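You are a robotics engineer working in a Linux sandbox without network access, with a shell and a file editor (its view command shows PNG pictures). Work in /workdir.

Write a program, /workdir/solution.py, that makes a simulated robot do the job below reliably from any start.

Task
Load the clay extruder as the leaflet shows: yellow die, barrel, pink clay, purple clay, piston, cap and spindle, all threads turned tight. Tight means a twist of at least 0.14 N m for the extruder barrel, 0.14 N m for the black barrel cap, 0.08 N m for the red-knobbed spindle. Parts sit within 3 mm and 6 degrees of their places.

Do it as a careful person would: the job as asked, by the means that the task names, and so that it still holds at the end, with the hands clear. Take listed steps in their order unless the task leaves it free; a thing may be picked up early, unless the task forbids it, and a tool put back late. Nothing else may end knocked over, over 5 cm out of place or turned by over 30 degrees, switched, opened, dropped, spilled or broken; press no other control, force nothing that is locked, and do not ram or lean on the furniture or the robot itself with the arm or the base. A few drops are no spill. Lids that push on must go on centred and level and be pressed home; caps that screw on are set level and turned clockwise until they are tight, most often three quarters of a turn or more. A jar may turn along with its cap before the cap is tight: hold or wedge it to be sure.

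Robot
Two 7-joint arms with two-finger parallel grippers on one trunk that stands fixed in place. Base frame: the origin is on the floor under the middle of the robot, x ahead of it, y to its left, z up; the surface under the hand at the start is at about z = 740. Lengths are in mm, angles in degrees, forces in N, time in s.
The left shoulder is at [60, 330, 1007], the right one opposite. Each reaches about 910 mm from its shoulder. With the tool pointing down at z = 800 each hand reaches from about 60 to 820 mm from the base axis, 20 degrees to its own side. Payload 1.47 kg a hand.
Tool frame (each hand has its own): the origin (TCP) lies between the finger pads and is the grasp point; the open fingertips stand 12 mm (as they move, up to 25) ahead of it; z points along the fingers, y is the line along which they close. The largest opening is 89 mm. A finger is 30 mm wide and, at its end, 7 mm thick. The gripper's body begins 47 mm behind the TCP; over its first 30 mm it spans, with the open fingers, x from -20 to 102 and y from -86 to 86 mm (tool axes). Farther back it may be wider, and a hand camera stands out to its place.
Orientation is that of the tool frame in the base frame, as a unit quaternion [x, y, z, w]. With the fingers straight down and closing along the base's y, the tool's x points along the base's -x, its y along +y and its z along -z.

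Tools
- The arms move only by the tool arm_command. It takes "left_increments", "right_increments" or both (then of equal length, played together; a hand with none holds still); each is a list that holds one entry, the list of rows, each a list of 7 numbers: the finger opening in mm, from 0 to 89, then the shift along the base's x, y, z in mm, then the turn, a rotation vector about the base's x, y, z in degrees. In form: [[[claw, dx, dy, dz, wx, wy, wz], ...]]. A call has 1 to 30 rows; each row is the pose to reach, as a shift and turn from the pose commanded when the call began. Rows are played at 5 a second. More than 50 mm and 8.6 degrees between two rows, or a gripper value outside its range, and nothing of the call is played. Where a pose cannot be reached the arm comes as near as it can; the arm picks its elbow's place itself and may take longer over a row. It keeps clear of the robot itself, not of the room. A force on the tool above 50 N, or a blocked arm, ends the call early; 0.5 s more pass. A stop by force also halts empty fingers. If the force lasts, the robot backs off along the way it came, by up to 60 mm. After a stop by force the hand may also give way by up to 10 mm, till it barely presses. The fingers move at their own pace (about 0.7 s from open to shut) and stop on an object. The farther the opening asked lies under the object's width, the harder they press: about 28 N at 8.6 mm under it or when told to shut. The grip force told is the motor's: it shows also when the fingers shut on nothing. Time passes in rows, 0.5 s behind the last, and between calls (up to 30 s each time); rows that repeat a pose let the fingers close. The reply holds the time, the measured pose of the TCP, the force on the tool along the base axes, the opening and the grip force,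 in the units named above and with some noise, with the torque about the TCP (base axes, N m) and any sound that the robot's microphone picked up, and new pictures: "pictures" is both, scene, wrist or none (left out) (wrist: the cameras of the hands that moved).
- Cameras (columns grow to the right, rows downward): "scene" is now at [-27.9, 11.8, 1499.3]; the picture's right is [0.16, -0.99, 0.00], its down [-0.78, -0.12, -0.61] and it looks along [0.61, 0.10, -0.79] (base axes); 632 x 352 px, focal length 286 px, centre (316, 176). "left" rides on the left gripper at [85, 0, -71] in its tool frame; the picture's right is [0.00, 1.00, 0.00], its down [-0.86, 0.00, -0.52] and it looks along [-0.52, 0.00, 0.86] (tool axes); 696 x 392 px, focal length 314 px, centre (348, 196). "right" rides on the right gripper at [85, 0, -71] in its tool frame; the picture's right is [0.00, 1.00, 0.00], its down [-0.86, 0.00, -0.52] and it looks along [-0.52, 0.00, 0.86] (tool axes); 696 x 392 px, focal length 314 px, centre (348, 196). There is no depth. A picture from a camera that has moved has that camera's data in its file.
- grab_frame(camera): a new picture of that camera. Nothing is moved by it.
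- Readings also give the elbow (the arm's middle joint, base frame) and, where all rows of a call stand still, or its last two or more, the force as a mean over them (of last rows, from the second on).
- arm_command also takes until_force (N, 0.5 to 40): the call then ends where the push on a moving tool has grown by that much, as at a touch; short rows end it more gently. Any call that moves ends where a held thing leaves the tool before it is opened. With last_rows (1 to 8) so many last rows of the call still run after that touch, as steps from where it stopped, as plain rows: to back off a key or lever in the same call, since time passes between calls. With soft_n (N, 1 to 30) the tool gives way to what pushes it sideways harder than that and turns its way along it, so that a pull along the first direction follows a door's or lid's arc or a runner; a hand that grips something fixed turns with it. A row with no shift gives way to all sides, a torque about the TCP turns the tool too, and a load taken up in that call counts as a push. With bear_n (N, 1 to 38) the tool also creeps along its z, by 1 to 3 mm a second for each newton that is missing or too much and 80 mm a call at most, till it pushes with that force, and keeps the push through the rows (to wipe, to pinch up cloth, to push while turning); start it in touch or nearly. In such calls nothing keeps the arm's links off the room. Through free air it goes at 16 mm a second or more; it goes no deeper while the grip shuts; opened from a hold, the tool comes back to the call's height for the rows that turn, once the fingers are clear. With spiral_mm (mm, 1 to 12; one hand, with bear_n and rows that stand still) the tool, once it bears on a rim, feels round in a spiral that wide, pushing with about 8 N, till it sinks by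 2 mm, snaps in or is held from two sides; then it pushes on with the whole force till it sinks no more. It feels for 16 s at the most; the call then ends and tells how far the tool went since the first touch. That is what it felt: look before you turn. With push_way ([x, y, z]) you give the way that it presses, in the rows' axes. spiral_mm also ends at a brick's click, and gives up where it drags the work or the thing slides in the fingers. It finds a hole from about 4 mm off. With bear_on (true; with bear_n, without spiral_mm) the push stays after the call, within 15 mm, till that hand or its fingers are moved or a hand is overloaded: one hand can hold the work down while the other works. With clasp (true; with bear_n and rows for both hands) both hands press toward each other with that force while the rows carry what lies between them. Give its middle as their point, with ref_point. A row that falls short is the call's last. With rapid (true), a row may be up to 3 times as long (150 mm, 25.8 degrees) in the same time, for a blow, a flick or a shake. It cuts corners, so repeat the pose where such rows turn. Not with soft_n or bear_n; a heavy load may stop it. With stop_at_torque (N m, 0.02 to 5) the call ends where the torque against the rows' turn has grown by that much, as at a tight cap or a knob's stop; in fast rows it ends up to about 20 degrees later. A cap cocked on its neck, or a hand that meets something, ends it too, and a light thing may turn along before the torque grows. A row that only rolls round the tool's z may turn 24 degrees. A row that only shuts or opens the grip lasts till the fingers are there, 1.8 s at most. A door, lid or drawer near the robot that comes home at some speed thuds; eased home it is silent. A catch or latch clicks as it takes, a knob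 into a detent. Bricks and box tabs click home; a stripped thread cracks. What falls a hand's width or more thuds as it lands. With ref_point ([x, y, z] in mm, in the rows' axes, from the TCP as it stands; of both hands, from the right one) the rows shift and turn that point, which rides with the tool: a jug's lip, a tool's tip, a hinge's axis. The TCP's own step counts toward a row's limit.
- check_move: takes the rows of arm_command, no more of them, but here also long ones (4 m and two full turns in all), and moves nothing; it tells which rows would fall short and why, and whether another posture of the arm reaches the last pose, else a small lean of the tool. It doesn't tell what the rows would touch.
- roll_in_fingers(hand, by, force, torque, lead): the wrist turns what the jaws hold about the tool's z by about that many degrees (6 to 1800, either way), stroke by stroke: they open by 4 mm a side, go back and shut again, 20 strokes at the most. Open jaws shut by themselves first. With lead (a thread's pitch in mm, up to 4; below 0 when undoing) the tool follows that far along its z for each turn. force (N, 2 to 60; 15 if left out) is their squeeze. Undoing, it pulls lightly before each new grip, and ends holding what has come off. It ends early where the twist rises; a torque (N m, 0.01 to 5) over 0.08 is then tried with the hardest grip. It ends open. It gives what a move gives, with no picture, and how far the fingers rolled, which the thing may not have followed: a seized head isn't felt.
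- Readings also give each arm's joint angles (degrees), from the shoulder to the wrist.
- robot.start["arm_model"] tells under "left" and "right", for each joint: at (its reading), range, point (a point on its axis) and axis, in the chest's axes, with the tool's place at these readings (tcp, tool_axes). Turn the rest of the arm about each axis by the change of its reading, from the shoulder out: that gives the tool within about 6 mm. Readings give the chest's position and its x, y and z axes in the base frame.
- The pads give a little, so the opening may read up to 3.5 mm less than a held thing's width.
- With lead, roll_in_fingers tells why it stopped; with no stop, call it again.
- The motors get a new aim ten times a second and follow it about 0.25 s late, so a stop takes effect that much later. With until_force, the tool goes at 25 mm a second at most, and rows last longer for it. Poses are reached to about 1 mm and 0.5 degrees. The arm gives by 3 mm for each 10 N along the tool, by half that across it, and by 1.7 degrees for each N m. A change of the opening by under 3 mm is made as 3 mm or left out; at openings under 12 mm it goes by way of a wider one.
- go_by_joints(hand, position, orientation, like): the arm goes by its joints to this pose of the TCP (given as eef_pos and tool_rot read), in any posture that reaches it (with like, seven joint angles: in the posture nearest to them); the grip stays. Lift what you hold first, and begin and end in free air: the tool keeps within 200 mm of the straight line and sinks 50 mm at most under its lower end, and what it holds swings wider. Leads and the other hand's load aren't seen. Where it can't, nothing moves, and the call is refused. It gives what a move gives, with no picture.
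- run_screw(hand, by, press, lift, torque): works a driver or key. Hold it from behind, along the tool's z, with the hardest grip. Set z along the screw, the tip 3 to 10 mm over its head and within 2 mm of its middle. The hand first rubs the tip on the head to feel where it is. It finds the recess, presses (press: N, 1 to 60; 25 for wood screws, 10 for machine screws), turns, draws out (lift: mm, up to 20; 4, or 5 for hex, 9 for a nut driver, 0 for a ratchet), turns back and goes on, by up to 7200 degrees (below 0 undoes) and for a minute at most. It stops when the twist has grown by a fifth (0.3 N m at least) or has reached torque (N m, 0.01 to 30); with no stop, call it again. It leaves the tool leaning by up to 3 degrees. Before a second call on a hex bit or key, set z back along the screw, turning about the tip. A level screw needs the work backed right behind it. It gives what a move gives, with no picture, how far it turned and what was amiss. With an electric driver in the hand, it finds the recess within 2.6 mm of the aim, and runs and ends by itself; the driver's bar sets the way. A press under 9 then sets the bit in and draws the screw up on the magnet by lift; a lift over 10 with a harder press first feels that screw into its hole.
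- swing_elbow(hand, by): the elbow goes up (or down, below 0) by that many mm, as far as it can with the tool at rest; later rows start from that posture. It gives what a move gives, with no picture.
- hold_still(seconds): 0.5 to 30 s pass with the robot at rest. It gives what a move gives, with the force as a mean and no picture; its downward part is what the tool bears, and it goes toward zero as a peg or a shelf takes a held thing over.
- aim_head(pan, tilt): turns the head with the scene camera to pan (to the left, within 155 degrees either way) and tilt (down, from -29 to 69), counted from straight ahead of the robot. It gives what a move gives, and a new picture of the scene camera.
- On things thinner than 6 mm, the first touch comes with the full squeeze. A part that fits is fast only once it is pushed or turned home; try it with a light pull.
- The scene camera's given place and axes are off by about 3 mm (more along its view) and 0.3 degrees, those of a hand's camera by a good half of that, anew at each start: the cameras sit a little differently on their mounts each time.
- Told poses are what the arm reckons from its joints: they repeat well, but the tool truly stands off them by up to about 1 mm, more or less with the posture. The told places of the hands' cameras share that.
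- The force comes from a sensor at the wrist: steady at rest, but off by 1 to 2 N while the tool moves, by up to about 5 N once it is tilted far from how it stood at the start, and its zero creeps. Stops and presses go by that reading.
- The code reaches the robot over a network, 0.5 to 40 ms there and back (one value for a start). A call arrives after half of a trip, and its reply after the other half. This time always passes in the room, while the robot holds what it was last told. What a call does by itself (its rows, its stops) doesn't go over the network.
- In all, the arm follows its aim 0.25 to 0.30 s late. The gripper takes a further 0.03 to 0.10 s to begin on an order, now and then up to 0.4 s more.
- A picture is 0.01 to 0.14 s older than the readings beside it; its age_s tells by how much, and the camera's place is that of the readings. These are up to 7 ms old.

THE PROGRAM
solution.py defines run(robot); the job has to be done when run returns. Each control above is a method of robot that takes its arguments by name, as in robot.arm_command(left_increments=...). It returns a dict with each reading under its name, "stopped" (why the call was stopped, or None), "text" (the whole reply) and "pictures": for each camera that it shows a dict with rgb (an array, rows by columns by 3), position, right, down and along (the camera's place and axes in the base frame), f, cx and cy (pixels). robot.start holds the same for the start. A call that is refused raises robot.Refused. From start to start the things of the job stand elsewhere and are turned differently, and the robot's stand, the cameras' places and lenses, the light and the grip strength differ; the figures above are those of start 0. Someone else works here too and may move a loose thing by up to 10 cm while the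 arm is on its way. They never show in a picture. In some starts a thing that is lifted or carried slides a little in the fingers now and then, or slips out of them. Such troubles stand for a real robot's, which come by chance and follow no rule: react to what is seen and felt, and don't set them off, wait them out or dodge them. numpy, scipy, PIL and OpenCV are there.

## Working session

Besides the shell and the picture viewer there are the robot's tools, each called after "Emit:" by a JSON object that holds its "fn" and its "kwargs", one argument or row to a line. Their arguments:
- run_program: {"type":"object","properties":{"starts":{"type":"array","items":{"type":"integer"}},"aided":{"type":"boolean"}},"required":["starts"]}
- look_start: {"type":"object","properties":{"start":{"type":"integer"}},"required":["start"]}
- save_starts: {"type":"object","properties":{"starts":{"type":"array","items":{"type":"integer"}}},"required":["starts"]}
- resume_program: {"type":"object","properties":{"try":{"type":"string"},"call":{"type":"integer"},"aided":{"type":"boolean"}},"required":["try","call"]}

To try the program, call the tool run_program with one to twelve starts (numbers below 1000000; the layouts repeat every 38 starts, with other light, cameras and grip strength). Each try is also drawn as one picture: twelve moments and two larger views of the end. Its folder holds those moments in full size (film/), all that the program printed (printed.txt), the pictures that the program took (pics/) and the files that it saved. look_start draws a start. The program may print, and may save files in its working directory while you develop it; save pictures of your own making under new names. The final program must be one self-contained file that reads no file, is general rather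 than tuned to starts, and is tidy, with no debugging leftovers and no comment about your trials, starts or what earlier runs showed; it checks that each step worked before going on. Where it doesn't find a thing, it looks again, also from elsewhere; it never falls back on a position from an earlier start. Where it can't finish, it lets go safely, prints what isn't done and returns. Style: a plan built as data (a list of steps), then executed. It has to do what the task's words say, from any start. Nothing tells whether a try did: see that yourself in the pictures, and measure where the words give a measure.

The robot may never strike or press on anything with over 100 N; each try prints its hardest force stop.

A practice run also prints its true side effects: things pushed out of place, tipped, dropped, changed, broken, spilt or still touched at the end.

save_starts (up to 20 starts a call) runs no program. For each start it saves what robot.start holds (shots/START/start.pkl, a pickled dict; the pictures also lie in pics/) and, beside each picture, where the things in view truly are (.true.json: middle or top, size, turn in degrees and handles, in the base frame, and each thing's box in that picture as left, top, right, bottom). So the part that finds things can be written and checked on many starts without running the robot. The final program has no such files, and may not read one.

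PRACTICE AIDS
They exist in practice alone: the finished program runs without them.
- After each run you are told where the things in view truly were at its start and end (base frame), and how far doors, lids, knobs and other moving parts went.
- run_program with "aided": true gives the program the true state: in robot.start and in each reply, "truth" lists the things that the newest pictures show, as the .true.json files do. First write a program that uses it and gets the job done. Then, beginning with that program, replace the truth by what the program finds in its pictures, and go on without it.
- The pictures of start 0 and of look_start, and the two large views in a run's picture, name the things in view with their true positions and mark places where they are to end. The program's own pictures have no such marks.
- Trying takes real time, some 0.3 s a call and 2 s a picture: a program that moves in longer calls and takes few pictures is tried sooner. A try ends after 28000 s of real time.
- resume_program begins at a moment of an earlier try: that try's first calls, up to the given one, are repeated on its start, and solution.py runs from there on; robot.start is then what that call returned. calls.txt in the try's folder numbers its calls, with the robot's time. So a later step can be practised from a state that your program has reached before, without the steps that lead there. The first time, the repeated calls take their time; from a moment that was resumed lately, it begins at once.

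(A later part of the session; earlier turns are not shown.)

```bash
cd /workdir; cat src/a_geometry.py src/b1_models.py
```

```text
"""Load the clay extruder: die, barrel, both clays, piston, cap and spindle, with all threads turned tight.

Things are found by fitting their outlines to the hand cameras' pictures. One hand fetches a part and holds it
over the extruder, the other measures both from the side, and the part is entered by feel. PLAN lists the steps;
each is checked by a look, and threads by their twist, before the next begins.

Lengths are in mm, angles in degrees, forces in N and twists in N m.
"""
import copy
import functools
import itertools
from typing import NamedTuple

import cv2
import numpy as np
from scipy import ndimage
from scipy.optimize import least_squares, linear_sum_assignment
from scipy.spatial.transform import Rotation

X, Y, Z = np.eye(3)


class Failed(Exception):
    """A step, or one attempt at it, did not work."""


class Refusal(Failed):
    """The robot would not carry out a call."""


# ------------------------------------------------------------------ geometry

def unit(v):
    return np.asarray(v, float) / np.maximum(np.linalg.norm(v, axis=-1, keepdims=True), 1e-9)


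def turn(axis, degrees):
    return Rotation.from_rotvec(np.asarray(axis, float) * degrees, degrees=True).as_matrix()


def angle(a, b):
    return float(np.degrees(np.arccos(np.clip(unit(a) @ unit(b), -1, 1))))


def bearing(v):
    return float(np.degrees(np.arctan2(v[1], v[0])))


def heading(degrees):
    return turn(Z, degrees) @ X


def upright_frame(axis, across=None):
    """Axes with that z; their y is level, or else as near as can be to the direction across."""
    y = np.cross(Z, heading(bearing(axis))) if across is None else across
    x = unit(np.cross(y, axis))
    return np.c_[x, np.cross(unit(axis), x), unit(axis)]


def swing(a, b):
    """The shortest rotation that takes direction a to direction b."""
    return Rotation.align_vectors([b], [a])[0].as_matrix()


def cheapest(options):
    """The options whose first entry, their cost, is finite, cheapest first."""
    return sorted((option for option in options if np.isfinite(option[0])), key=lambda option: option[0])


class Pose:
    """A rigid frame. The operator @ chains frames or maps points."""

    def __init__(self, p=(0, 0, 0), R=np.eye(3)):
        self.p, self.R = np.array(p, float), np.array(R, float)
        self.x, self.y, self.z = self.R.T

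    def __matmul__(self, other):
        if isinstance(other, Pose):
            return Pose(self @ other.p, self.R @ other.R)
        return np.asarray(other, float) @ self.R.T + self.p

    def inv(self):
        return Pose(-self.R.T @ self.p, self.R.T)

    def shifted(self, by):
        return Pose(self.p + by, self.R)

    def turned(self, R, about=None):
        about = self.p if about is None else np.asarray(about)
        return Pose(about + R @ (self.p - about), R @ self.R)

    def nudged(self, d):
        """Shifted by d[:3] and turned by the rotation vector d[3:], in its own axes."""
        return self @ Pose(d[:3], turn(d[3:], 1))

    def flipped(self):
        return self @ Pose(R=turn(X, 180))

    def moved(self, way):
        """Shifted by way[:3] and turned by the rotation vector way[3:], in base axes."""
        return Pose(self.p + way[:3], turn(way[3:], 1) @ self.R)

    def way_to(self, other):
        """Shift and rotation vector, in base axes, from this frame to the other."""
        spin = Rotation.from_matrix(other.R @ self.R.T).as_rotvec(degrees=True)
        return np.r_[other.p - self.p, spin]


def tool_axes(camera_side, pitch=0.0):
    """Fingers down and the camera toward that bearing, then pitched up toward it."""
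    return turn(Z, camera_side) @ turn(Y, -pitch) @ turn(X, 180)


# -------------------------------------------------------------------- shapes

def outside(excess):
    """Signed distance to a solid, from how far a point lies beyond each pair of its faces."""
    beyond = np.sqrt(sum(np.maximum(e, 0) ** 2 for e in excess))
    return beyond + np.minimum(np.maximum.reduce(excess), 0)


class Drum:
    """A round piece about the z axis, with eased rims and perhaps six flats."""

    def __init__(self, colours, radius, low, high, ease=0.7, flats=0.0):
        self.colours, self.radius, self.low, self.high = colours.split(), radius, low, high
        a = np.radians(np.arange(0, 360, 10))
        r = radius - flats * np.sin(3 * a) ** 2
        self.corners = np.vstack([
            np.c_[(r - inset) * np.cos(a), (r - inset) * np.sin(a), np.full(len(a), z)]
            for inset, z in ((ease, low), (0, low + ease), (0, high - ease), (ease, high))])

    def distance(self, p):
        return outside([np.hypot(p[..., 0], p[..., 1]) - self.radius,
                        np.maximum(p[..., 2] - self.high, self.low - p[..., 2])])

    def raised(self, by):
        other = copy.copy(self)
        other.low, other.high, other.corners = self.low + by, self.high + by, self.corners + by * Z
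        return other

    def skin(self, spacing):
        rims = self.corners.reshape(4, -1, 3)
        return np.vstack([
            *np.linspace(rims[1], rims[2], int((self.high - self.low) / spacing) + 2),
            *[rim * [k, k, 1] for rim in rims[::3] for k in np.arange(1, 0, -spacing / self.radius)]])


class Box:
    """A block between two opposite corners, perhaps with eased edges."""

    def __init__(self, colours, one, other, ease=0.0):
        self.colours = colours.split()
        self.low, self.high = np.sort(np.array([one, other], float), 0)
        self.corners = np.stack(np.meshgrid(*zip(self.low, self.high)), -1).reshape(-1, 3)
        if ease:
            inward = ease * np.sign(self.corners.mean(0) - self.corners)
            self.corners = np.vstack([self.corners + inward * (1 - axis) for axis in (X, Y, Z)])

    def distance(self, p):
        return outside([np.maximum(p[..., k] - self.high[k], self.low[k] - p[..., k]) for k in range(3)])

    def skin(self, spacing):
        ticks = [np.linspace(a, b, int(np.ceil((b - a) / spacing)) + 1)
                 for a, b in zip(self.low, self.high)]
        p = np.stack(np.meshgrid(*ticks), -1).reshape(-1, 3)
        return p[self.distance(p) > -1e-6]


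class Thing:
    """A known shape. Its pieces are looked for in pictures; its bulk is only kept clear of.

    rests are the tilts of its z axis at which it lies on a flat top; berth is a margin all round it.
    """

    def __init__(self, name, pieces, bulk=(), rests=(0,), pose=None, berth=0.0):
        self.name, self.pieces, self.bulk, self.solids = name, pieces, bulk, [*pieces, *bulk]
        self.rests, self.pose, self.berth = rests, pose, berth
        self.ends_alike = len(pieces) == 1
        self.corners = np.vstack([solid.corners for solid in self.solids])
        self.size = np.linalg.norm(self.corners, axis=1).max() + berth

    def skin(self):
        return np.vstack([solid.skin(3.0) for solid in self.solids])

    def distance(self, points):
        local = self.pose.inv() @ points
        return np.minimum.reduce([solid.distance(local) for solid in self.solids]) - self.berth

    def seen_at(self, pose):
        """Note a new pose, or None. Where the outline does not tell the ends apart, they keep their sense."""
        turned = pose and self.pose and self.ends_alike and pose.z @ self.pose.z < 0
        self.pose = pose.flipped() if turned else pose

    def resting(self, place, R):
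        """Its pose with these axes when its lowest point is at the height of the place."""
        return Pose(place - Z * (self.corners @ R[2]).min(), R)


def clearance(points, things, limit=60.0):
    """How far each point is from the nearest of the things, up to a limit."""
    gap = np.full(points.shape[:-1], limit)
    for thing in things:
        near = np.linalg.norm(points - thing.pose.p, axis=-1) < thing.size + limit
        gap[near] = np.minimum(gap[near], thing.distance(points[near]))
    return gap


def hidden(points, eye, things):
    """Which points have one of the things between them and the eye."""
    sight = points[:, None] + unit(eye - points)[:, None] * np.geomspace(2, 180, 24)[:, None]
    return (clearance(sight, things, 2.0) < 1.0).any(1)


def fingertip(opening):
    """How far the fingertips stand ahead of the TCP; the fingers swing on links."""
    return np.sqrt(55.0 ** 2 - (opening / 2 - 9) ** 2) - 30.0


def finger_boxes(opening):
    tip, y = fingertip(opening), opening / 2
    return [Box("", (-x, side * (y + inner), tip - back), (x, side * (y + outer), tip - front))
            for side in (1, -1) for x, inner, outer, front, back in (
                (15.5, 0, 7.7, 0, 20), (15.5, 0, 14, 20, 38), (18, 1, 28, 38, 56), (18, 8, 42, 56, 85))]


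PALM = [Box("", *corners) for corners in (
    [(-24, -56, -80), (24, 56, -47)], [(-14, -80, -100), (14, 80, -55)],
    [(-40, -58, -150), (40, 58, -80)], [(-62, -22, -122), (-38, 22, -76)],
    [(70, -13, -86), (102, 13, -50)], [(35, -6, -95), (75, 6, -70)],
    [(-45, -45, -290), (45, 45, -150)])]


@functools.cache
def hand_points(opening):
    """Points all over the gripper, its camera and the wrist, in the tool frame."""
    boxes = [*finger_boxes(opening), *PALM]
    return np.vstack([box.skin(np.clip(-box.high[2] / 4 + 8, 5.2, 30)) for box in boxes])
```

```bash
cd /workdir; cat src/b2_vision.py src/b3_scene.py
```

```text
# -------------------------------------------------------------------- vision

# Log red/green and log blue/green of each material, counted from those of the work top.
HUES = {
    "top": [(0.02, 0.02), (-0.04, -0.03), (0.05, -0.05), (-0.06, -0.12), (0.08, 0.04)],
    "steel": [(-0.08, 0.11), (-0.11, 0.16)],
    "blue": [(-0.25, 0.19), (-0.4, 0.25)],
    "yellow": [(0.08, -0.6), (0.1, -1.0), (-0.08, -0.42), (0.22, -0.85)],
    "pink": [(0.13, 0.25), (0.28, 0.26), (0.42, 0.28)],
    "purple": [(0.08, 0.44), (0.2, 0.55)],
    "red": [(0.55, 0.04), (0.9, 0.0)],
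    "green": [(-0.5, -0.2), (-0.8, -0.3)],
    "wood": [(0.16, -0.19), (0.27, -0.3)],
}
UNSURE = ["black", "glare", "paper", "hand"]
LABELS = [*HUES, *UNSURE]


def log_colours(rgb):
    """Log brightness, log red/green and log blue/green."""
    log = np.log(cv2.GaussianBlur(rgb.astype(np.float32), (0, 0), 0.9) + 4)
    return np.dstack([log.mean(2), log[..., 0] - log[..., 1], log[..., 2] - log[..., 1]])


def sample(image, uv, method=cv2.INTER_LINEAR):
    uv = uv.astype(np.float32)
    return cv2.remap(image, uv[..., 0], uv[..., 1], method, borderMode=cv2.BORDER_REPLICATE)


class View:
    """A picture of a hand camera, with the camera's pose and a material label for each pixel."""

    def __init__(self, picture, tool, mount, opening, cast=None):
        self.rgb = picture["rgb"].astype(np.float32)
        self.tool, self.camera = tool, tool @ mount
        self.f, self.centre = picture["f"], np.array([picture["cx"], picture["cy"]]) - 0.5
        self.size = np.array(self.rgb.shape[1::-1])
        self.hand = self.own_fingers(opening)
        self.screens = []
        colours = log_colours(self.rgb)
        typical = np.median(colours[~self.hand], 0)
        self.cast = typical[1:] if cast is None else cast
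        self.bright = colours[..., 0] - typical[0]
        self.hue = colours[..., 1:] - self.cast
        gaps = [np.min([((self.hue - np.float32(h)) ** 2).sum(2) for h in hues], 0)
                for hues in HUES.values()]
        self.labels = np.argmin(gaps, 0).astype(np.uint8)
        grey = self.has("top", "steel")
        self.labels[self.has("steel") & (self.bright < -0.4) | grey & (self.bright < -0.9)] = (
            LABELS.index("black"))
        self.labels[grey & (self.rgb[..., :2].min(2) > 236)] = LABELS.index("glare")
        self.labels[self.hand] = LABELS.index("hand")

    def has(self, *colours):
        return np.isin(self.labels, [LABELS.index(colour) for colour in colours])

    def likeness(self, piece):
        """1 where a pixel has the piece's colour, and a half where glare or white paper leaves that open."""
        maybe = ["glare", "paper"] if "steel" in piece.colours else ["glare"]
        table = [1.0 if name in piece.colours else 0.5 * (name in maybe) for name in LABELS]
        return np.float32(table)[self.labels]

    def brownness(self):
        """From 0 on the pale yellow table to 1 on the brown board."""
        return np.clip(self.hue.sum(2) / 0.25 + 0.5, 0, 1)

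    def project(self, points):
        q = self.camera.inv() @ points
        return q[..., :2] / np.maximum(q[..., 2:], 5) * self.f + self.centre

    def shows(self, points):
        uv = self.project(points)
        within = ((uv > 3) & (uv < self.size - 4)).all(-1)
        pixel = np.clip(uv, 0, self.size - 1).astype(int)
        return within & ~self.hand[pixel[..., 1], pixel[..., 0]]

    def cover(self, *clouds):
        """Mask of what the convex hulls of these point sets cover."""
        mask = np.zeros(self.rgb.shape[:2], np.uint8)
        for cloud in clouds:
            uv = np.clip(self.project(cloud), -2000, 2000)
            cv2.fillConvexPoly(mask, cv2.convexHull(np.int32(uv * 8)), 1, shift=3)
        return mask > 0

    def own_fingers(self, opening):
        tip, y = fingertip(opening), opening / 2
        boxes = [Box("", (-17, y - 0.3, tip - 60), (17, y + 10, tip)),
                 Box("", (-18, y + 1, tip - 70), (19, y + 30, tip - 34))]
        return self.cover(*[self.tool @ (box.corners * [1, side, 1])
                            for box in boxes for side in (1, -1)])

    def outline(self, pieces, pose):
        """Points on the visible outline of a shape: places, picture normals, and the piece of each."""
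        clouds = [pose @ piece.corners for piece in pieces]
        if not any(self.shows(cloud).any() for cloud in clouds) and len(clouds[0]) > 8:
            return
        flats = [self.project(cloud).astype(np.float32) for cloud in clouds]
        hulls = [cv2.convexHull(flat, returnPoints=False)[:, 0] for flat in flats]
        sides = [np.roll(flat[hull], -1, 0) - flat[hull] for flat, hull in zip(flats, hulls)]
        normals = [unit(side[:, ::-1] * [1, -1]) for side in sides]
        for k, piece in enumerate(pieces):
            hull = np.r_[hulls[k], hulls[k][0]]
            run = np.r_[0, np.cumsum(np.linalg.norm(sides[k], axis=1))]
            at = np.arange(0, run[-1], max(2.0, run[-1] / 160))
            points = np.transpose([np.interp(at, run, c) for c in clouds[k][hull].T])
            normal = normals[k][np.searchsorted(run, at, "right") - 1]
            free, uv = self.shows(points), self.project(points)
            if self.screens:
                free &= ~hidden(points, self.camera.p, self.screens)
            for j in set(range(len(pieces))) - {k}:
                free &= ((uv[:, None] - flats[j][hulls[j]]) * normals[j]).sum(2).max(1) > 1.5
            if free.any():
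                yield points[free], normal[free], piece

    def edges(self, points, normals, colours, reach):
        """For outline points: how many pixels off the true edge is along the normal, and how clear."""
        t = np.arange(-reach - 3, reach + 3.1, 0.5)
        uv = self.project(points)[:, None] + normals[:, None] * t[:, None]
        along = normals[:, None, ::-1] * [0.8, -0.8]
        line = sum(sample(self.rgb, uv + k * along) for k in (-1, 0, 1))
        line = line @ np.transpose([[0.33, 0.33, 0.33], [1.5, -1.5, 0], [0, -1.5, 1.5]])
        line /= line[..., 0].mean(1)[:, None, None] + 30
        step = np.linalg.norm(ndimage.gaussian_filter1d(line, 2.2, 1, order=1, mode="nearest"), axis=2)
        clarity = step / (step + 0.04)
        labels = sample(self.labels, uv, cv2.INTER_NEAREST)
        merit = clarity - 0.3 * (t / (reach + 1)) ** 2
        if colours:
            vote = np.array([1.0 if name in colours else 0.0 if name in UNSURE else -1.0 for name in LABELS])
            merit = merit + np.cumsum(vote[labels], 1) * 0.06
        peak = (step >= np.roll(step, 1, 1)) & (step >= np.roll(step, -1, 1))
        merit = np.where(abs(t) > reach, -9, merit + 0.15 * peak)
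        rows, k = np.arange(len(points)), merit.argmax(1)
        a, b, c = (step[rows, k + j] for j in (-1, 0, 1))
        fine = np.clip((a - c) / np.minimum(2 * (a - 2 * b + c), -1e-9), -0.5, 0.5)
        clear = labels[rows, k] != LABELS.index("hand")
        return t[k] + 0.5 * fine, clarity[rows, k] * clear * np.where(peak[rows, k], 1, 0.5)

    def slopes(self, points, normals, centre):
        """Pixels that outline points move along their normals per mm and per degree about a centre."""
        q = self.camera.inv() @ points
        push = np.c_[normals, -(normals * q[:, :2]).sum(1) / q[:, 2]] * self.f / q[:, 2:]
        push = push @ self.camera.R.T
        return np.c_[push, np.radians(np.cross(points - centre, push))]


def fit(pieces, pose, views, freedom, axes=np.eye(3), reaches=(8, 6, 4, 3, 2, 2)):
    """Fit a shape's outline to the pictures. Returns its pose and a quality from 0 to 1.

    freedom is how far it may stray: mm along and degrees about each of the axes.
    """
    frame = np.kron(np.eye(2), axes)
    stiffness = frame / np.maximum(freedom, 1e-3) ** 2 @ frame.T
    anchor, quality = pose, 0.0
    for reach in reaches:
        found = [(view.slopes(points, normals, pose.p), *view.edges(points, normals, piece.colours, reach))
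                 for view in views for points, normals, piece in view.outline(pieces, pose)]
        if not found:
            return pose, 0.0
        slope, off, clarity = map(np.concatenate, zip(*found))
        step = np.zeros(6)
        for scale in (reach, reach / 2, reach / 3):
            weight = clarity / (1 + ((off - slope @ step) / scale) ** 2) ** 2
            step = np.linalg.solve(slope.T * weight @ slope + stiffness,
                                   slope.T * weight @ off + stiffness @ pose.way_to(anchor))
        pose = pose.moved(step)
        hits = np.minimum(clarity / 0.5, 1) * np.exp(-(off - slope @ step) ** 2 / 1.5)
        quality = hits.sum() / max(len(hits), 30)
    return pose, float(quality)


def finger_edges(opening):
    """Points on the outline of the open fingers in the tool frame, and which way is out."""
    y = opening / 2
    lines = [((15, y + 2.5, 10.23), (15, y + 5.5, 10.23), (0, 0, 1)),
             ((11, y + 0.56, 11.28), (-11, y + 0.56, 11.17), (0, -1, 0)),
             ((-15.67, y + 0.56, 7), (-15.67, y + 0.56, -17), (0, -1, 0)),
             ((15, y + 7.64, 9), (15, y + 7.64, -2), (0, 1, 0))]
    for side in (1, -1):
        for a, b, out in np.array(lines) * [1, side, 1]:
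            yield np.linspace(a, b, 8), out


def calibrate(picture, mount, opening):
    """The camera's true place on the hand, from where the open fingers appear."""
    view = View(picture, Pose(), mount, opening)
    grey, nudge = view.rgb.mean(2), np.zeros(6)
    for reach, ceiling in ((13, 110), (6, 255), (3, 255), (3, 255)):
        seen, t = [], np.arange(-reach, reach + 0.1, 0.1)
        for points, out in finger_edges(opening):
            uv = view.project(points)
            normal = unit((uv[-1] - uv[0])[::-1] * [1, -1])
            normal *= np.sign(normal @ (view.project(points[0] + out) - uv[0]))
            line = sample(np.minimum(grey, ceiling), uv[:, None] + np.outer(t, normal))
            off = t[ndimage.gaussian_filter1d(line, 7, 1, order=1, mode="nearest").argmax(1)]
            seen.append((points, normal, uv @ normal + off))

        def misfit(d):
            view.camera = mount.nudged(d)
            gaps = [view.project(points) @ normal - edge for points, normal, edge in seen]
            return np.r_[np.ravel(gaps) / 0.3, d / [1.3, 1.3, 2, 0.12, 0.12, 0.12]]

        nudge = least_squares(misfit, nudge, loss="soft_l1").x
    return mount.nudged(nudge)


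# --------------------------------------------------------------------- scene

TABLE_HEIGHT = 740.0
BOSS_HEIGHT = TABLE_HEIGHT + 77
FOUND = 0.45
CELL = 2.0
MAP = np.moveaxis(np.mgrid[280:1000:CELL, -660:660:CELL, 757:758], 0, -1)[:, :, 0]


class Overhead:
    """Some views laid over a zone of a level map of the work top."""

    def __init__(self, views, zone=True):
        self.views = views
        self.pixels = [view.project(MAP) for view in views]
        self.seen = [view.shows(MAP) & zone for view in views]

    def mean(self, image_of):
        total = sum(sample(np.float32(image_of(view)), uv) * seen
                    for view, uv, seen in zip(self.views, self.pixels, self.seen))
        return np.float32(total / np.maximum(sum(self.seen), 1))

    def colours(self, pieces):
        return [self.mean(lambda view: view.likeness(piece)) for piece in pieces]

    def matches(self, pieces, maps, attitudes, count):
        """The best (attitude, place) pairs: the footprint is filled on the maps, its surround is not."""
        filled = np.argwhere(maps[0] > 0.3)
        if not len(filled):
            return []
        pad = int(2 * max(abs(piece.corners).max() for piece in pieces) / CELL)
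        window = tuple(map(slice, np.maximum(filled.min(0) - pad, 0), filled.max(0) + pad))
        seen = np.float32(np.any(self.seen, 0))

        def share(image, mask):
            inside, known = (cv2.filter2D(layer[window], -1, np.float32(mask / max(mask.sum(), 1)),
                                          borderType=cv2.BORDER_CONSTANT) for layer in (image, seen))
            return inside / np.maximum(known, 0.6)

        found, best = [], []
        for R in attitudes:
            merits = [share(image, mask) - 0.7 * share(image, band)
                      for image, (mask, band) in zip(maps, footprints(pieces, R))]
            merit = np.mean(merits, 0)
            peaks = (merit == cv2.dilate(merit, np.ones((13, 13)))) & (np.minimum(merit, merits[0]) > 0.2)
            found += [(value, R, place) for value, place in zip(merit[peaks], MAP[window][peaks])]
        key = pieces[0].corners.mean(0)
        for value, R, place in sorted(found, key=lambda item: -item[0]):
            if sum(np.linalg.norm(place + R @ key - spot - axes @ key) < 20 for axes, spot in best) < 2:
                best.append((R, place))
            if len(best) == count:
                break
        return best


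def footprints(pieces, R):
    """For each of the turned pieces, map masks of it as seen from above and of the free band round it."""
    flats = [piece.corners @ R[:2].T / CELL for piece in pieces]
    middle = int(max(abs(flat).max() for flat in flats)) + 5
    masks = np.zeros((len(pieces), 2 * middle + 1, 2 * middle + 1), np.uint8)
    for mask, flat in zip(masks, flats):
        cv2.fillConvexPoly(mask, cv2.convexHull(np.int32((flat[:, ::-1] + middle) * 8)), 1, shift=3)
    free = ~masks.any(0)
    return [(mask, ndimage.binary_dilation(mask, iterations=4) & free) for mask in masks]


def rated_fit(pieces, pose, views, freedom, **options):
    """A fit whose quality also counts how much of the shape, and of its first piece, has the right colours."""
    pose, quality = fit(pieces, pose, views, freedom, **options)
    right = [np.concatenate([view.likeness(piece)[view.cover(pose @ piece.corners) & ~view.hand] for view in views])
             for piece in pieces]
    shares = [pixels.sum() / (0.65 * len(pixels) + 20) for pixels in (right[0], np.concatenate(right))]
    return pose, quality * min(1.0, *shares)


def best_fit(fits):
    return max(fits, key=lambda pair: pair[1], default=(None, 0.0))


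class Scene:
    """The things on the table, and where they were last seen."""

    def __init__(self):
        self.table = Thing("table", [Box("", (-3000, -3000, -100), (3000, 3000, 0))],
                           pose=Pose(Z * TABLE_HEIGHT))
        self.board = Thing("work board", [Box("", (-150, -300, -9), (150, 300, 0))],
                           [Box("", (35, -255, 0), (75, -215, 30))])
        self.leaflet = Thing("leaflet", [Box("steel glare", (0, -210, 0), (2, 210, 286))],
                             [Box("", (0, -210, 0), (150, 210, 286))])
        self.stand = Thing("stand", [Box("blue", (-50, -62, -65.5), (62, 62, -58), ease=1.3),
                                     Drum("steel glare", 16.5, -12, 0, ease=0.3)],
                           [Drum("", 24, -24, -12), Box("", (0, -21, -58), (52, 21, -12))])
        self.parts = {part.name: part for part in (
            Thing("yellow die", [Drum("yellow", 11.9, -5.5, 5.5)], rests=(0, 90)),
            Thing("barrel", [Drum("steel", 14.4, -17.8, 42), Drum("steel", 21.4, -42, -22.4),
                             Drum("steel", 20.4, -22.4, -17.8)], rests=(96, 0, 180)),
            Thing("pink clay", [Drum("pink", 9.4, -11, 11, ease=1.2)], rests=(0, 90)),
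            Thing("purple clay", [Drum("purple", 9.4, -11, 11, ease=1.2)], rests=(0, 90)),
            Thing("piston", [Drum("yellow wood", 9.7, -8, 8)], rests=(0, 90)),
            Thing("cap", [Drum("black", 19.2, -9.5, 9.5)], rests=(0, 90)),
            Thing("spindle", [Drum("red", 17, 20.3, 34, ease=1.6, flats=2.2),
                              Drum("steel black glare", 3.0, -33.5, 15.5)],
                  [Drum("", 7.5, 15.5, 20.3)], rests=(77, 180)),
            Thing("green die", [Drum("green", 11.9, -5.5, 5.5)]),
            Thing("red die", [Drum("red", 11.9, -5.5, 5.5)]))}

    def ground(self, place):
        """The point of the table, the board or the stand's plate that is under a place."""
        heights = [TABLE_HEIGHT]
        for thing in (self.board, self.stand):
            plate, local = thing.pieces[0], thing.pose.inv() @ np.r_[place[:2], 0]
            if (plate.low < local)[:2].all() and (local < plate.high)[:2].all():
                heights.append(thing.pose.p[2] + plate.high[2])
        return np.r_[place[:2], max(heights)]

    def heights(self, place, reach):
        """The heights of the ground round a place."""
        return {round(self.ground(place + reach * heading(way))[2]) for way in range(0, 360, 45)}

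    def find_fixtures(self, views):
        """Find the board, the stand and the leaflet, which all face the robot. Tells if all are known."""
        def find(thing, key, maps, height, lean=0):
            facing = [turn(Z, yaw) for yaw in (-8, -4, 0, 4, 8)]
            pose, quality = best_fit(
                fit(thing.pieces, Pose([*place[:2], height], R @ turn(Y, lean)), views,
                    [10, 20, 0, 0, 0, 4], reaches=(14, 10, 6, 4, 3, 2))
                for R, place in above.matches(key, maps, facing, 4))
            if quality > 0.3:
                thing.pose = pose
            return thing.pose

        above = Overhead(views)
        plate, foot = self.stand.pieces[:1], [Box("steel glare", (0, -210, 0), (30, 210, 0))]
        return (find(self.board, self.board.pieces, [above.mean(View.brownness)], TABLE_HEIGHT + 9)
                and find(self.leaflet, foot, above.colours(foot), TABLE_HEIGHT, lean=22)
                and find(self.stand, plate, Overhead(views, self.zone(15)).colours(plate), BOSS_HEIGHT))

    def zone(self, margin):
        """The part of the map that is within a margin of the board and not hidden by the leaflet."""
        behind, aside, _ = np.moveaxis(self.leaflet.pose.inv() @ MAP, -1, 0)
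        return (self.board.distance(MAP) < margin) & ((behind < 0) | (abs(aside) > 210 + 1.5 * behind))

    def things(self, *but):
        everything = [self.table, self.board, self.leaflet, self.stand, *self.parts.values()]
        return [thing for thing in everything if thing.pose and thing not in but]

    def mount(self, part, height):
        """Count a part as a piece of the extruder from now on."""
        stand, pieces = self.stand, [piece.raised(height) for piece in part.pieces]
        self.stand = Thing(stand.name, stand.pieces + pieces, stand.bulk, pose=stand.pose)
        del self.parts[part.name]

    @property
    def top(self):
        return self.stand.corners[:, 2].max()

    def on_axis(self, height):
        return self.stand.pose.shifted(height * Z)

    def rim(self, radius):
        """A circle round the axis, level with the extruder's top."""
        return self.on_axis(self.top) @ [radius * heading(way) for way in range(0, 360, 20)]

    def bore_shows(self, part, views):
        """Whether the shiny bore mirrors that part's colour rather than that of the part before it."""
        shares = [np.concatenate([view.has(*piece.colours)[view.cover(self.rim(8))] for view in views]).mean()
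                  for piece in (part.pieces[0], self.stand.pieces[-1])]
        return shares[0] > max(0.1, shares[1])

    def find_extruder(self, views, screens):
        """Measure where the extruder stands now: by its plate, and finely by its top, the more the taller that is."""
        for view in views:
            view.screens = screens
        plate, *top = self.stand.pieces
        last = Pose([*self.stand.pose.p[:2], BOSS_HEIGHT], self.stand.pose.R)
        above = Overhead(views, self.zone(15))
        turns = [turn(Z, yaw) @ last.R for yaw in range(-30, 31, 10)]
        guesses = [Pose([*place[:2], BOSS_HEIGHT], R)
                   for R, place in above.matches([plate], above.colours([plate]), turns, 2)]
        pose, quality = best_fit(rated_fit([plate], guess, views, [10, 10, 0, 0, 0, 5])
                                 for guess in [last, *guesses])
        if quality < 0.2:
            raise Failed("the extruder is not where it was")
        fine = fit(top, pose, views, [1, 1, 0.2, 0, 0, 0], reaches=(4, 3, 2, 2))[0]
        self.stand.pose = fine if np.linalg.norm(fine.p - pose.p) < 1.5 + self.top / 40 else pose

    def settle(self, part, guess, views):
        """Fit a part that is about at the guess: resting on a flat top, or leaning at an edge."""
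        def flat_fit(start, **options):
            return rated_fit(part.pieces, start, views, [8, 8, 0.3, 20 * (not level), 0, 20], axes=axes, **options)

        level = abs(guess.z[2]) > 0.99
        axes = turn(Z, bearing(guess.z))
        fits = [flat_fit(part.resting(np.r_[guess.p[:2], z], guess.R)) for z in self.heights(guess.p, 7)]
        if part.size > 30 and not level:
            fits += [flat_fit(guess.turned(turn(Z, way)), reaches=(16, 12, 8, 6, 4, 3, 2)) for way in (0, 180)]
            pose = best_fit(fits)[0]
            fits += [flat_fit(pose.shifted(5 * way * axes[:, 0]).nudged([0, 0, 0, 0, 0, 20 * way])) for way in (1, -1)]
        pose, quality = best_fit(fits)
        fits = [(pose, quality + 0.04) for pose, quality in fits]
        if quality > 0.12 and len(self.heights(pose.p, part.size + 3)) > 1:
            ways = [25 * heading(way) for way in range(0, 360, 90)] if level else np.outer([-9, 0, 9], axes[:, 1])
            fits += [rated_fit(part.pieces, pose.turned(turn(way, 1)), views, [6, 6, 6, 20, 20, 20]) for way in ways]
        return best_fit((pose, quality - self.doubt(part, pose)) for pose, quality in fits)

    def doubt(self, part, pose):
        """A mark-down for a pose that floats, sinks into something, or leans on nothing."""
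        skin = pose @ part.skin
        gaps = sorted(thing.distance(skin).min() for thing in (self.table, self.board, self.stand))
        leans = 6 < angle(pose.z * np.sign(pose.z[2]), Z) < 60
        return 0.08 * np.sqrt(sum(max(0, abs(gap) - 1.5) for gap in gaps[:1 + leans]))

    def candidates(self, part, above):
        """Fits of a part where it was, and wherever its colours show."""
        maps, guesses = above.colours(part.pieces), []
        for tilt in part.rests:
            ways = range(0, 360 if part.size > 30 else 180, 15) if tilt % 180 else [0]
            attitudes = [turn(Z, way) @ turn(Y, tilt) for way in ways]
            guesses += [part.resting(self.ground(place), R)
                        for R, place in above.matches(part.pieces, maps, attitudes, 4)]
        fits = [self.settle(part, guess, above.views) for guess in guesses]
        if part.pose:
            pose, quality = rated_fit(part.pieces, part.pose, above.views, [4, 4, 4, 6, 6, 6])
            fits.append((pose, quality - self.doubt(part, pose)))
        return fits

    def update(self, views, wanted, margin=150.0, least=FOUND):
        """Look on and round the board for the wanted part, lost ones, and those that the views should show.

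        Of these, a part that is not found counts as lost. Parts of a like colour compete for each spot.
        """
        for view in views:
            face = view.cover(self.leaflet.pose @ self.leaflet.pieces[0].corners)
            view.labels[face & view.has("steel", "glare")] = LABELS.index("paper")
            view.hand |= view.cover(*[thing.pose @ solid.corners
                                      for thing in (self.board, self.stand) for solid in thing.solids[1:]])
            view.labels[view.hand] = LABELS.index("hand")
        due = [part for part in self.parts.values() if part is wanted or not part.pose
               or sum(view.shows(part.pose @ part.corners).all() for view in views) > 1]
        colours = {part.pieces[0].colours[0] for part in due}
        parts = [part for part in self.parts.values() if part.pieces[0].colours[0] in colours]
        others = [part for part in self.parts.values() if part.pose and part not in parts]
        above = Overhead(views, self.zone(margin) & (clearance(MAP, others, 5.0) > 2))
        spots, offers = [], {}
        for row, part in enumerate(parts):
            for pose, quality in self.candidates(part, above):
                middle = pose @ part.pieces[0].corners.mean(0)
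                near = [k for k, spot in enumerate(spots) if np.linalg.norm(spot - middle) < 14]
                key = (row, near[0] if near else len(spots))
                spots += [] if near else [middle]
                stayed = part.pose is not None and np.linalg.norm(part.pose.p - pose.p) < 15
                merit = quality + 0.15 * stayed
                if merit > offers.get(key, (least,))[0]:
                    offers[key] = (merit, pose)
        merits = np.zeros((len(parts), len(spots) + len(parts)))
        for key, (merit, _) in offers.items():
            merits[key] = merit - least
        for key in zip(*linear_sum_assignment(merits, maximize=True)):
            if parts[key[0]] in due:
                parts[key[0]].seen_at(offers.get(key, (0, None))[1])
```

```bash
cd /workdir; cat src/c_arm.py
```

```text
# ---------------------------------------------------------------------- arms

UPPER_ARM = np.array([52.5, 0, 293.0])
FOREARM = np.array([-77.5, 0, 342.5])
WRIST_TO_TCP = np.array([-76.0, 0, 246.8])
LINK_RADIUS = 58.0
BERTH = 20.0
STRAIGHT_ELBOW = 23.0
OPEN = 89.0
RELEASE = 10.0
STAND_OFF = 45.0
STILL = [np.zeros(6)] * 6
GUARDED = {"stride": 8, "until_force": 8}
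FORCES = (4, 8, 12, 17, 22, 28, 34)

# Ways to leave a pose and to come to one: how far back along the tool, whether up to the height
# of the higher end, and how much higher.
DETOURS = [(0, True, 0), (0, True, 30), (0, True, 70), (70, True, 30), (0, True, 120), (70, False, 0),
           (0, False, 40), (140, False, 0), (70, False, 60), (0, True, 190)]


class Linkage:
    """The kinematics of one arm."""

    def __init__(self, start, name):
        model = start["arm_model"][name]
        self.shoulder = np.add(model["point"][0], start["chest position"])
        self.limits = np.array(model["range"], float)
        self.limits[3, 0] = STRAIGHT_ELBOW
        self.signs = np.where(np.arange(7) % 2, 1, np.sign(model["axis"][0][2]))
        self.side = np.sign(self.shoulder[1])

    def outward(self, point):
        return bearing(np.asarray(point) - self.shoulder)

    def posture(self, pose, near=None):
        """The most comfortable joint angles for a pose and their cost; (None, inf) if out of reach."""
        def about(axis, radians):
            return Rotation.from_rotvec(np.outer(radians, axis))

        roll = np.radians(np.tile(np.arange(-168, 169, 4.0), 2))
        branch = np.repeat([1, -1], len(roll) // 2)
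        hand = Rotation.from_matrix(pose.R) * about(Z, np.pi - roll)
        reach = pose.p - hand.apply(WRIST_TO_TCP) - self.shoulder
        a, b = np.linalg.norm(UPPER_ARM), np.linalg.norm(FOREARM)
        bend = ((reach ** 2).sum(1) - a * a - b * b) / (2 * a * b)
        elbow = np.radians(angle(UPPER_ARM, FOREARM)) + np.arccos(np.clip(bend, -1, 1))
        in_forearm = about(Y, -elbow).apply(UPPER_ARM) + FOREARM
        in_hand = hand.inv().apply(reach)
        cosine = in_forearm[:, 2] / np.hypot(in_hand[:, 0], in_hand[:, 2])
        nod = branch * np.arccos(np.clip(cosine, -1, 1)) - np.arctan2(in_hand[:, 0], in_hand[:, 2])
        across = about(Y, nod).apply(in_hand)
        twist = np.arctan2(0, in_forearm[:, 0]) - np.arctan2(across[:, 1], across[:, 0])
        upper = hand * about(Y, -nod) * about(Z, -twist) * about(Y, -elbow)
        first, rest = upper.as_euler("ZYZ"), np.c_[elbow, twist, nod, roll]
        flipped = first * [1, -1, 1] + [np.pi, 0, np.pi]
        joints = np.degrees(np.r_[np.c_[first, rest], np.c_[flipped, rest]]) * self.signs
        joints = (joints + 180) % 360 - 180
        margin = np.minimum(joints - self.limits[:, 0], self.limits[:, 1] - joints).min(1)
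        elbow_drop = np.tile(a - upper.apply(UPPER_ARM)[:, 2], 2)
        cost = (elbow_drop / 5 + 2 * np.maximum(0, 35 - margin) + 0.1 * abs(joints[:, [2, 4]]).sum(1)
                + np.maximum(0, 20 - abs(joints[:, 5])))
        if near is not None:
            cost = cost + abs(joints - near).sum(1)
        possible = (abs(bend) < 1) & (abs(cosine) < 1) & (reach[:, 2] + self.shoulder[2] > TABLE_HEIGHT + 90)
        cost[~np.tile(possible, 2) | (margin < 10) | (elbow_drop > a)] = np.inf
        best = cost.argmin()
        return (joints[best] if np.isfinite(cost[best]) else None), cost[best]

    def strain(self, first, *others):
        """The cost of holding a pose and of going on from it to the others, with no flip of the wrist."""
        joints, cost = self.posture(first)
        for pose in others:
            then, more = self.posture(pose, joints) if np.isfinite(cost) else (None, np.inf)
            if then is None or abs(then - joints)[3:].max() > 80:
                return np.inf
            cost = max(cost, more - abs(then - joints).sum())
        return cost

    def chain(self, joints):
        """The elbow, the wrist and the tool's pose at these joint angles."""
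        q = joints * self.signs
        upper = turn(Z, q[0]) @ turn(Y, q[1]) @ turn(Z, q[2])
        forearm = upper @ turn(Y, q[3])
        hand = forearm @ turn(Z, q[4]) @ turn(Y, q[5])
        elbow = self.shoulder + upper @ UPPER_ARM
        wrist = elbow + forearm @ FOREARM
        return elbow, wrist, Pose(wrist + hand @ WRIST_TO_TCP, hand @ turn(Z, q[6] - 180))

    def stages(self, first, last, fineness=1):
        """Poses and joint angles on the way between two postures, with the tool on a straight line."""
        here, there, change = self.chain(first)[2], self.chain(last)[2], last - first
        count = int(np.ceil(fineness * max(abs(change[:6]).max() / 40, abs(change[6]) / 120, 0.1)))
        for share in np.arange(1, count) / count:
            like = first + share * change
            pose = self.chain(like)[2]
            straight = Pose(here.p + share * (there.p - here.p), pose.R)
            joints = self.posture(straight, near=like)[0]
            yield (straight, joints) if joints is not None and abs(joints - like).max() < 40 else (pose, like)
        yield there, last

    def raised(self, pose, height):
        """The pose at that height, drawn in toward the shoulder as far as the reach demands."""
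        inward = unit((self.shoulder - pose.p) * [1, 1, 0])
        bearable = min(self.strain(pose) + 25, 200)
        for draw in range(0, 240, 30):
            high = Pose([*pose.p[:2], max(height, pose.p[2])], pose.R).shifted(draw * inward)
            if self.strain(high) < bearable:
                return high
        return pose


class Arm(Linkage):
    """One arm with its gripper and camera. While it holds a part, hold is that part's pose in the tool."""

    def __init__(self, cell, name):
        super().__init__(cell.robot.start, name)
        self.cell, self.name = cell, name
        self.opening, self.aim = OPEN, self.pose
        self.part = self.hold = self.cast = None
        self.idle_force = self.idle_twist = 0.0
        told = cell.robot.start["pictures"][name]
        axes = np.c_[told["right"], told["down"], told["along"]]
        self.mount = self.told_mount = self.pose.inv() @ Pose(told["position"], Rotation.from_matrix(axes).as_matrix())
        self.backdrops = [told["rgb"]] * (self.width > OPEN - 1)
        self.home = Pose(self.shoulder * [1, 1, 0] + [320, 90 * self.side, 1030], tool_axes(0))

    def read(self, what):
        return np.array(self.cell.reading[f"{self.name}_{what}"], float)

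    @property
    def pose(self):
        return Pose(self.read("eef_pos"), Rotation.from_quat(self.read("tool_rot")).as_matrix())

    @property
    def width(self):
        return float(self.read("gripper_width"))

    @property
    def other(self):
        return next(arm for arm in self.cell.arms if arm is not self)

    def gripping(self):
        return self.read("grip_force") > 2.5 and self.width > 2.5

    def hand(self, berth=0.0):
        return Thing("hand", finger_boxes(self.width) + PALM, pose=self.pose, berth=berth)

    def links(self, berth):
        elbow, wrist, _ = self.chain(self.read("joint angles"))
        return [Thing("link", [Drum("", LINK_RADIUS, -40, np.linalg.norm(b - a) + 50)],
                      pose=Pose(a, upright_frame(b - a)), berth=berth)
                for a, b in ((self.shoulder, elbow), (elbow, wrist))]

    def room(self, tool, things, joints=None):
        """The least gap between the things and the hand, what it holds and, given joints, the forearm."""
        points = hand_points(round(self.width))
        if self.part:
            points = np.r_[points, self.hold @ self.part.corners[::3]]
        gap = clearance(tool @ points, things).min()
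        return gap if joints is None else min(gap, self.forearm_room(joints, things))

    def forearm_room(self, joints, things):
        elbow, wrist, _ = self.chain(joints)
        return clearance(np.linspace(elbow, wrist, 9), things, 120.0).min() - LINK_RADIUS

    def room_along(self, joints, stages, things):
        """The least such gap on the way from these joint angles through the stages."""
        postures = [joints, *[stage for _, stage in stages]]
        return min(self.room(self.chain(q)[2], things, q)
                   for a, b in itertools.pairwise(postures) for q in np.linspace(a, b, 9))

    def surroundings(self, berth=BERTH):
        return [*self.cell.scene.things(self.part), self.other.hand(berth), *self.other.links(berth)]

    def call(self, control, aim=None, **arguments):
        """Run a control, and keep track of the pose that the arm has been told to hold."""
        reply = self.cell.call(control, **arguments)
        held = aim is not None and not reply["stopped"] and abs(aim.way_to(self.pose)).max() < 3
        self.aim = aim if held else self.pose
        if self.part and not self.gripping():
            part, self.part.pose, self.part = self.part, None, None
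            raise Failed(f"the {part.name} slipped out of the fingers")
        return reply

    def play(self, steps, **options):
        rows = [[float(self.opening), *map(float, step)] for step in steps]
        yields = options.keys() & {"bear_n", "soft_n", "ref_point"}
        return self.call("arm_command", None if yields else self.aim.moved(steps[-1]),
                         **{f"{self.name}_increments": [rows]}, **options)

    def glide(self, way, stride=40.0, rest=0, **options):
        """A straight move by a shift and a rotation vector. Returns why it stopped early, if it did."""
        way = np.r_[way, np.zeros(6 - len(way))]
        count = max(np.linalg.norm(way[:3]) / stride, np.linalg.norm(way[3:]) / 8, 1)
        count = min(int(np.ceil(count)), 30 - rest)
        shares = np.r_[np.arange(1, count + 1) / count, np.ones(rest)]
        return self.play(np.outer(shares, way), **options)["stopped"]

    def move(self, pose, stride=40.0, **options):
        """A straight move through free air, which has to arrive."""
        stopped = self.glide(self.aim.way_to(pose), stride, **options)
        miss = self.pose.way_to(pose)
        if stopped or np.linalg.norm(miss[:3]) > 6 or np.linalg.norm(miss[3:]) > 3:
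            raise Failed(f"the {self.name} arm did not arrive ({stopped or 'out of reach'})")

    def take_posture(self, pose, joints):
        """A move by the joints through free air, which has to arrive."""
        reply = self.call("go_by_joints", pose, hand=self.name, position=pose.p.tolist(),
                          orientation=Rotation.from_matrix(pose.R).as_quat().tolist(), like=joints.tolist())
        if reply["stopped"]:
            raise Failed(f"the {self.name} arm did not arrive ({reply['stopped']})")

    def approach(self, pose, stride=4.0, force=4.0):
        """A slow straight move that ends at a touch. Returns how far short of the pose it ended."""
        self.glide(self.aim.way_to(pose), stride, until_force=force)
        return np.linalg.norm(self.pose.p - pose.p)

    def grip(self, opening):
        self.opening = float(np.clip(opening, 0, OPEN))
        if abs(self.width - self.opening) > 1:
            self.glide([0, 0, 0], rest=4)

    def lift(self, by):
        """Raise the held part; one that is stuck is let go."""
        goal, part = self.aim.shifted(by * Z), self.part
        if self.approach(goal, force=8) > 4 and self.approach(goal, stride=2, force=6) > 4:
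            self.release()
            raise Failed(f"the {part.name} is stuck")

    def release(self):
        """Open the fingers a little and draw them back."""
        if self.part:
            self.part.pose, self.part = self.pose @ self.hold, None
        self.grip(self.width + RELEASE * self.gripping())
        self.approach(self.aim.shifted(-STAND_OFF * self.aim.z), stride=5, force=8)

    def set_down(self):
        """Lower the held part onto whatever is under it, and let go."""
        while self.part and self.approach(self.aim.shifted(-60 * Z), stride=5) < 3:
            pass
        self.release()

    def tare(self):
        """Note what the wrist's sensor reads while the tool hangs free."""
        self.play(STILL[:3])
        self.idle_force, self.idle_twist = self.read("wrist_force")[2], self.read("torque")[2]

    def bear(self, force, steps=STILL, **options):
        self.play(steps, bear_n=float(np.clip(force + self.idle_force, 1, 38)), push_way=[0, 0, -1], **options)

    def push(self, pose, most, **options):
        """Come down to a touch and press ever harder toward the pose. Returns how far short it ends."""
        self.approach(pose.shifted(-Z), stride=2, force=2.5)
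        forces = [force for force in FORCES if force <= most]
        while forces and self.pose.p[2] - pose.p[2] > 0.8:
            self.bear(forces.pop(0), **options)
        short = self.pose.p[2] - pose.p[2]
        if self.read("wrist_force")[2] - self.idle_force > 6:
            self.bear(2)
        return short

    def held_fast(self):
        """Tells whether the held part stays down when the push on it gives way to a light pull."""
        height, push = self.pose.p[2], self.read("wrist_force")[2]
        for _ in range(6):
            self.glide(Z, rest=2)
            if self.pose.p[2] > height + 1:
                return False
            if self.read("wrist_force")[2] < push - 9:
                break
        self.glide(-2 * Z, rest=1)
        return True

    def tighten(self, torque, lead):
        """Screw the gripped part down. Tells whether it then resists a slow turn with that torque."""
        self.bear(4, np.outer(np.arange(1, 21), [0, 0, 0, 0, 0, -8]), stop_at_torque=torque / 2)
        for _ in range(3):
            reply = self.call("roll_in_fingers", hand=self.name, by=900, force=20, torque=torque, lead=lead)
            self.opening = self.width
            if reply["stopped"]:
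                break
        self.tare()
        self.grip(0)
        for _ in range(30):
            self.glide([0, 0, 0, 0, 0, -2], rest=3)
            if self.read("torque")[2] - self.idle_twist >= torque:
                return True
        return False

    def route(self, goal, joints, rise=0, berth=BERTH):
        """The first way out, across and in to the goal that keeps well clear, else the clearest, if any."""
        things, now, routes = self.surroundings(berth), self.read("joint angles"), []
        top, present = max(self.pose.p[2], goal.p[2]), self.room(self.pose, things)
        for back, level, extra in DETOURS:
            up, down = (self.raised(end.shifted(-back * end.z), (top if level else end.p[2]) + extra + rise)
                        for end in (self.pose, goal))
            first = now if np.linalg.norm(up.p - self.pose.p) < 3 else self.posture(up, now)[0]
            last = self.posture(down, joints)[0]
            if first is None or last is None:
                continue
            stages = list(self.stages(first, last, 1 + rise // 40))
            across = self.room_along(first, stages, things)
            out, into = (min(self.room(Pose(p, end.R), things) for p in np.linspace(end.p, via.p, 9)[1:])
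                         for end, via in ((self.pose, up), (goal, down)))
            routes.append((min(across - 18, 4 * (out - min(present, 2)), 4 * (into - 2), 0), up, stages))
            if routes[-1][0] == 0:
                break
        spare, *route = max(routes, key=lambda route: route[0], default=[-np.inf])
        return route if spare > -12 else None

    def travel(self, goal, rise=0):
        """Go to the goal in its best posture; the other arm makes way unless it holds something."""
        if goal is not self.home and not self.other.part:
            self.other.park()
        joints = self.posture(goal)[0]
        if joints is None:
            raise Failed(f"the {self.name} arm does not reach there")
        roomy = self.route(goal, joints, rise)
        route = roomy or self.route(goal, joints, rise, BERTH / 4)
        if not route:
            raise Failed(f"the {self.name} arm has no clear way there")
        up, planned = route
        if np.linalg.norm(up.p - self.pose.p) >= 3:
            if self.glide(self.aim.way_to(up), **{} if roomy else GUARDED):
                raise Failed(f"the {self.name} arm met something on its way out")
            if np.linalg.norm(up.p - self.pose.p) > 6:  # a nearly stretched arm falls short on a straight line
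                self.take_posture(up, self.posture(up, self.read("joint angles"))[0])
        now, things = self.read("joint angles"), self.surroundings()
        renewed = list(self.stages(now, planned[-1][1], 1 + rise // 40))
        try:
            for pose, like in max(renewed, planned, key=lambda stages: self.room_along(now, stages, things)):
                self.take_posture(pose, like)
        except Refusal:
            if rise > 60:
                raise
            return self.travel(goal, rise + 40)
        if abs(self.pose.way_to(goal)).max() > 2:
            self.move(goal, **GUARDED)

    def park(self):
        if np.linalg.norm(self.pose.p - self.home.p) > 20:
            self.travel(self.home)

    def look(self):
        """A view from where the hand is. The first ones, over the table, also calibrate the camera."""
        picture = self.play([np.zeros(6)], pictures="wrist")["pictures"][self.name]
        if len(self.backdrops) < 3:
            self.backdrops.append(picture["rgb"])
            self.mount = calibrate({**picture, "rgb": np.max(self.backdrops, 0)}, self.told_mount, self.width)
        view = View(picture, self.pose, self.mount, self.width, self.cast)
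        self.cast = view.cast
        return view

    def viewpoint(self, target, distance, camera_side, pitch, aside=0.0):
        """The tool pose that has the target in the clear upper part of the picture."""
        camera = Pose(R=tool_axes(camera_side, pitch)) @ self.mount
        return Pose(target - camera @ (unit([aside, -0.14, 1]) * distance), tool_axes(camera_side, pitch))

    def view_pair(self, points, pitches, screens):
        """Two views of the points, from the handiest pair of places where no screen hides them.

        Beside a hand that holds something, the arm comes from home and keeps to that way.
        """
        (self if self.other.part else self.other).park()
        self.grip(OPEN)
        middle, things, options = points.mean(0), self.surroundings(), []
        for side, pitch, distance in itertools.product(range(-120, 121, 20), pitches, (205, 250, 310)):
            pair = [self.viewpoint(middle, distance, self.outward(middle) + side, pitch, aside)
                    for aside in (-0.42, 0.42)]
            pair.sort(key=self.strain)
            cost = self.strain(*pair) + distance / 2 + abs(pitch - pitches[0]) / 2 + abs(side) / 10
            if np.isfinite(cost):
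                blind = np.mean([hidden(points, pose @ self.mount.p, screens) for pose in pair])
                options.append((cost + 300 * blind + self.cell.whim(), pair))
        for _, pair in cheapest(options):
            first = self.posture(pair[0])[0]
            second = self.posture(pair[1], first)[0]
            sweep = zip(np.linspace(pair[0].p, pair[1].p, 6), np.linspace(first, second, 6))
            if (abs(second - first).max() < 70 and all(self.room(Pose(p, pair[0].R), things, q) > 22 for p, q in sweep)
                    and self.route(pair[0], first, berth=1.7 * BERTH)):
                self.travel(pair[0])
                views = [self.look()]
                self.glide(self.aim.way_to(pair[1]))
                views.append(self.look())
                if self.other.part:
                    self.move(pair[0])
                return views
        raise Failed(f"the {self.name} hand has no place to look from")
```

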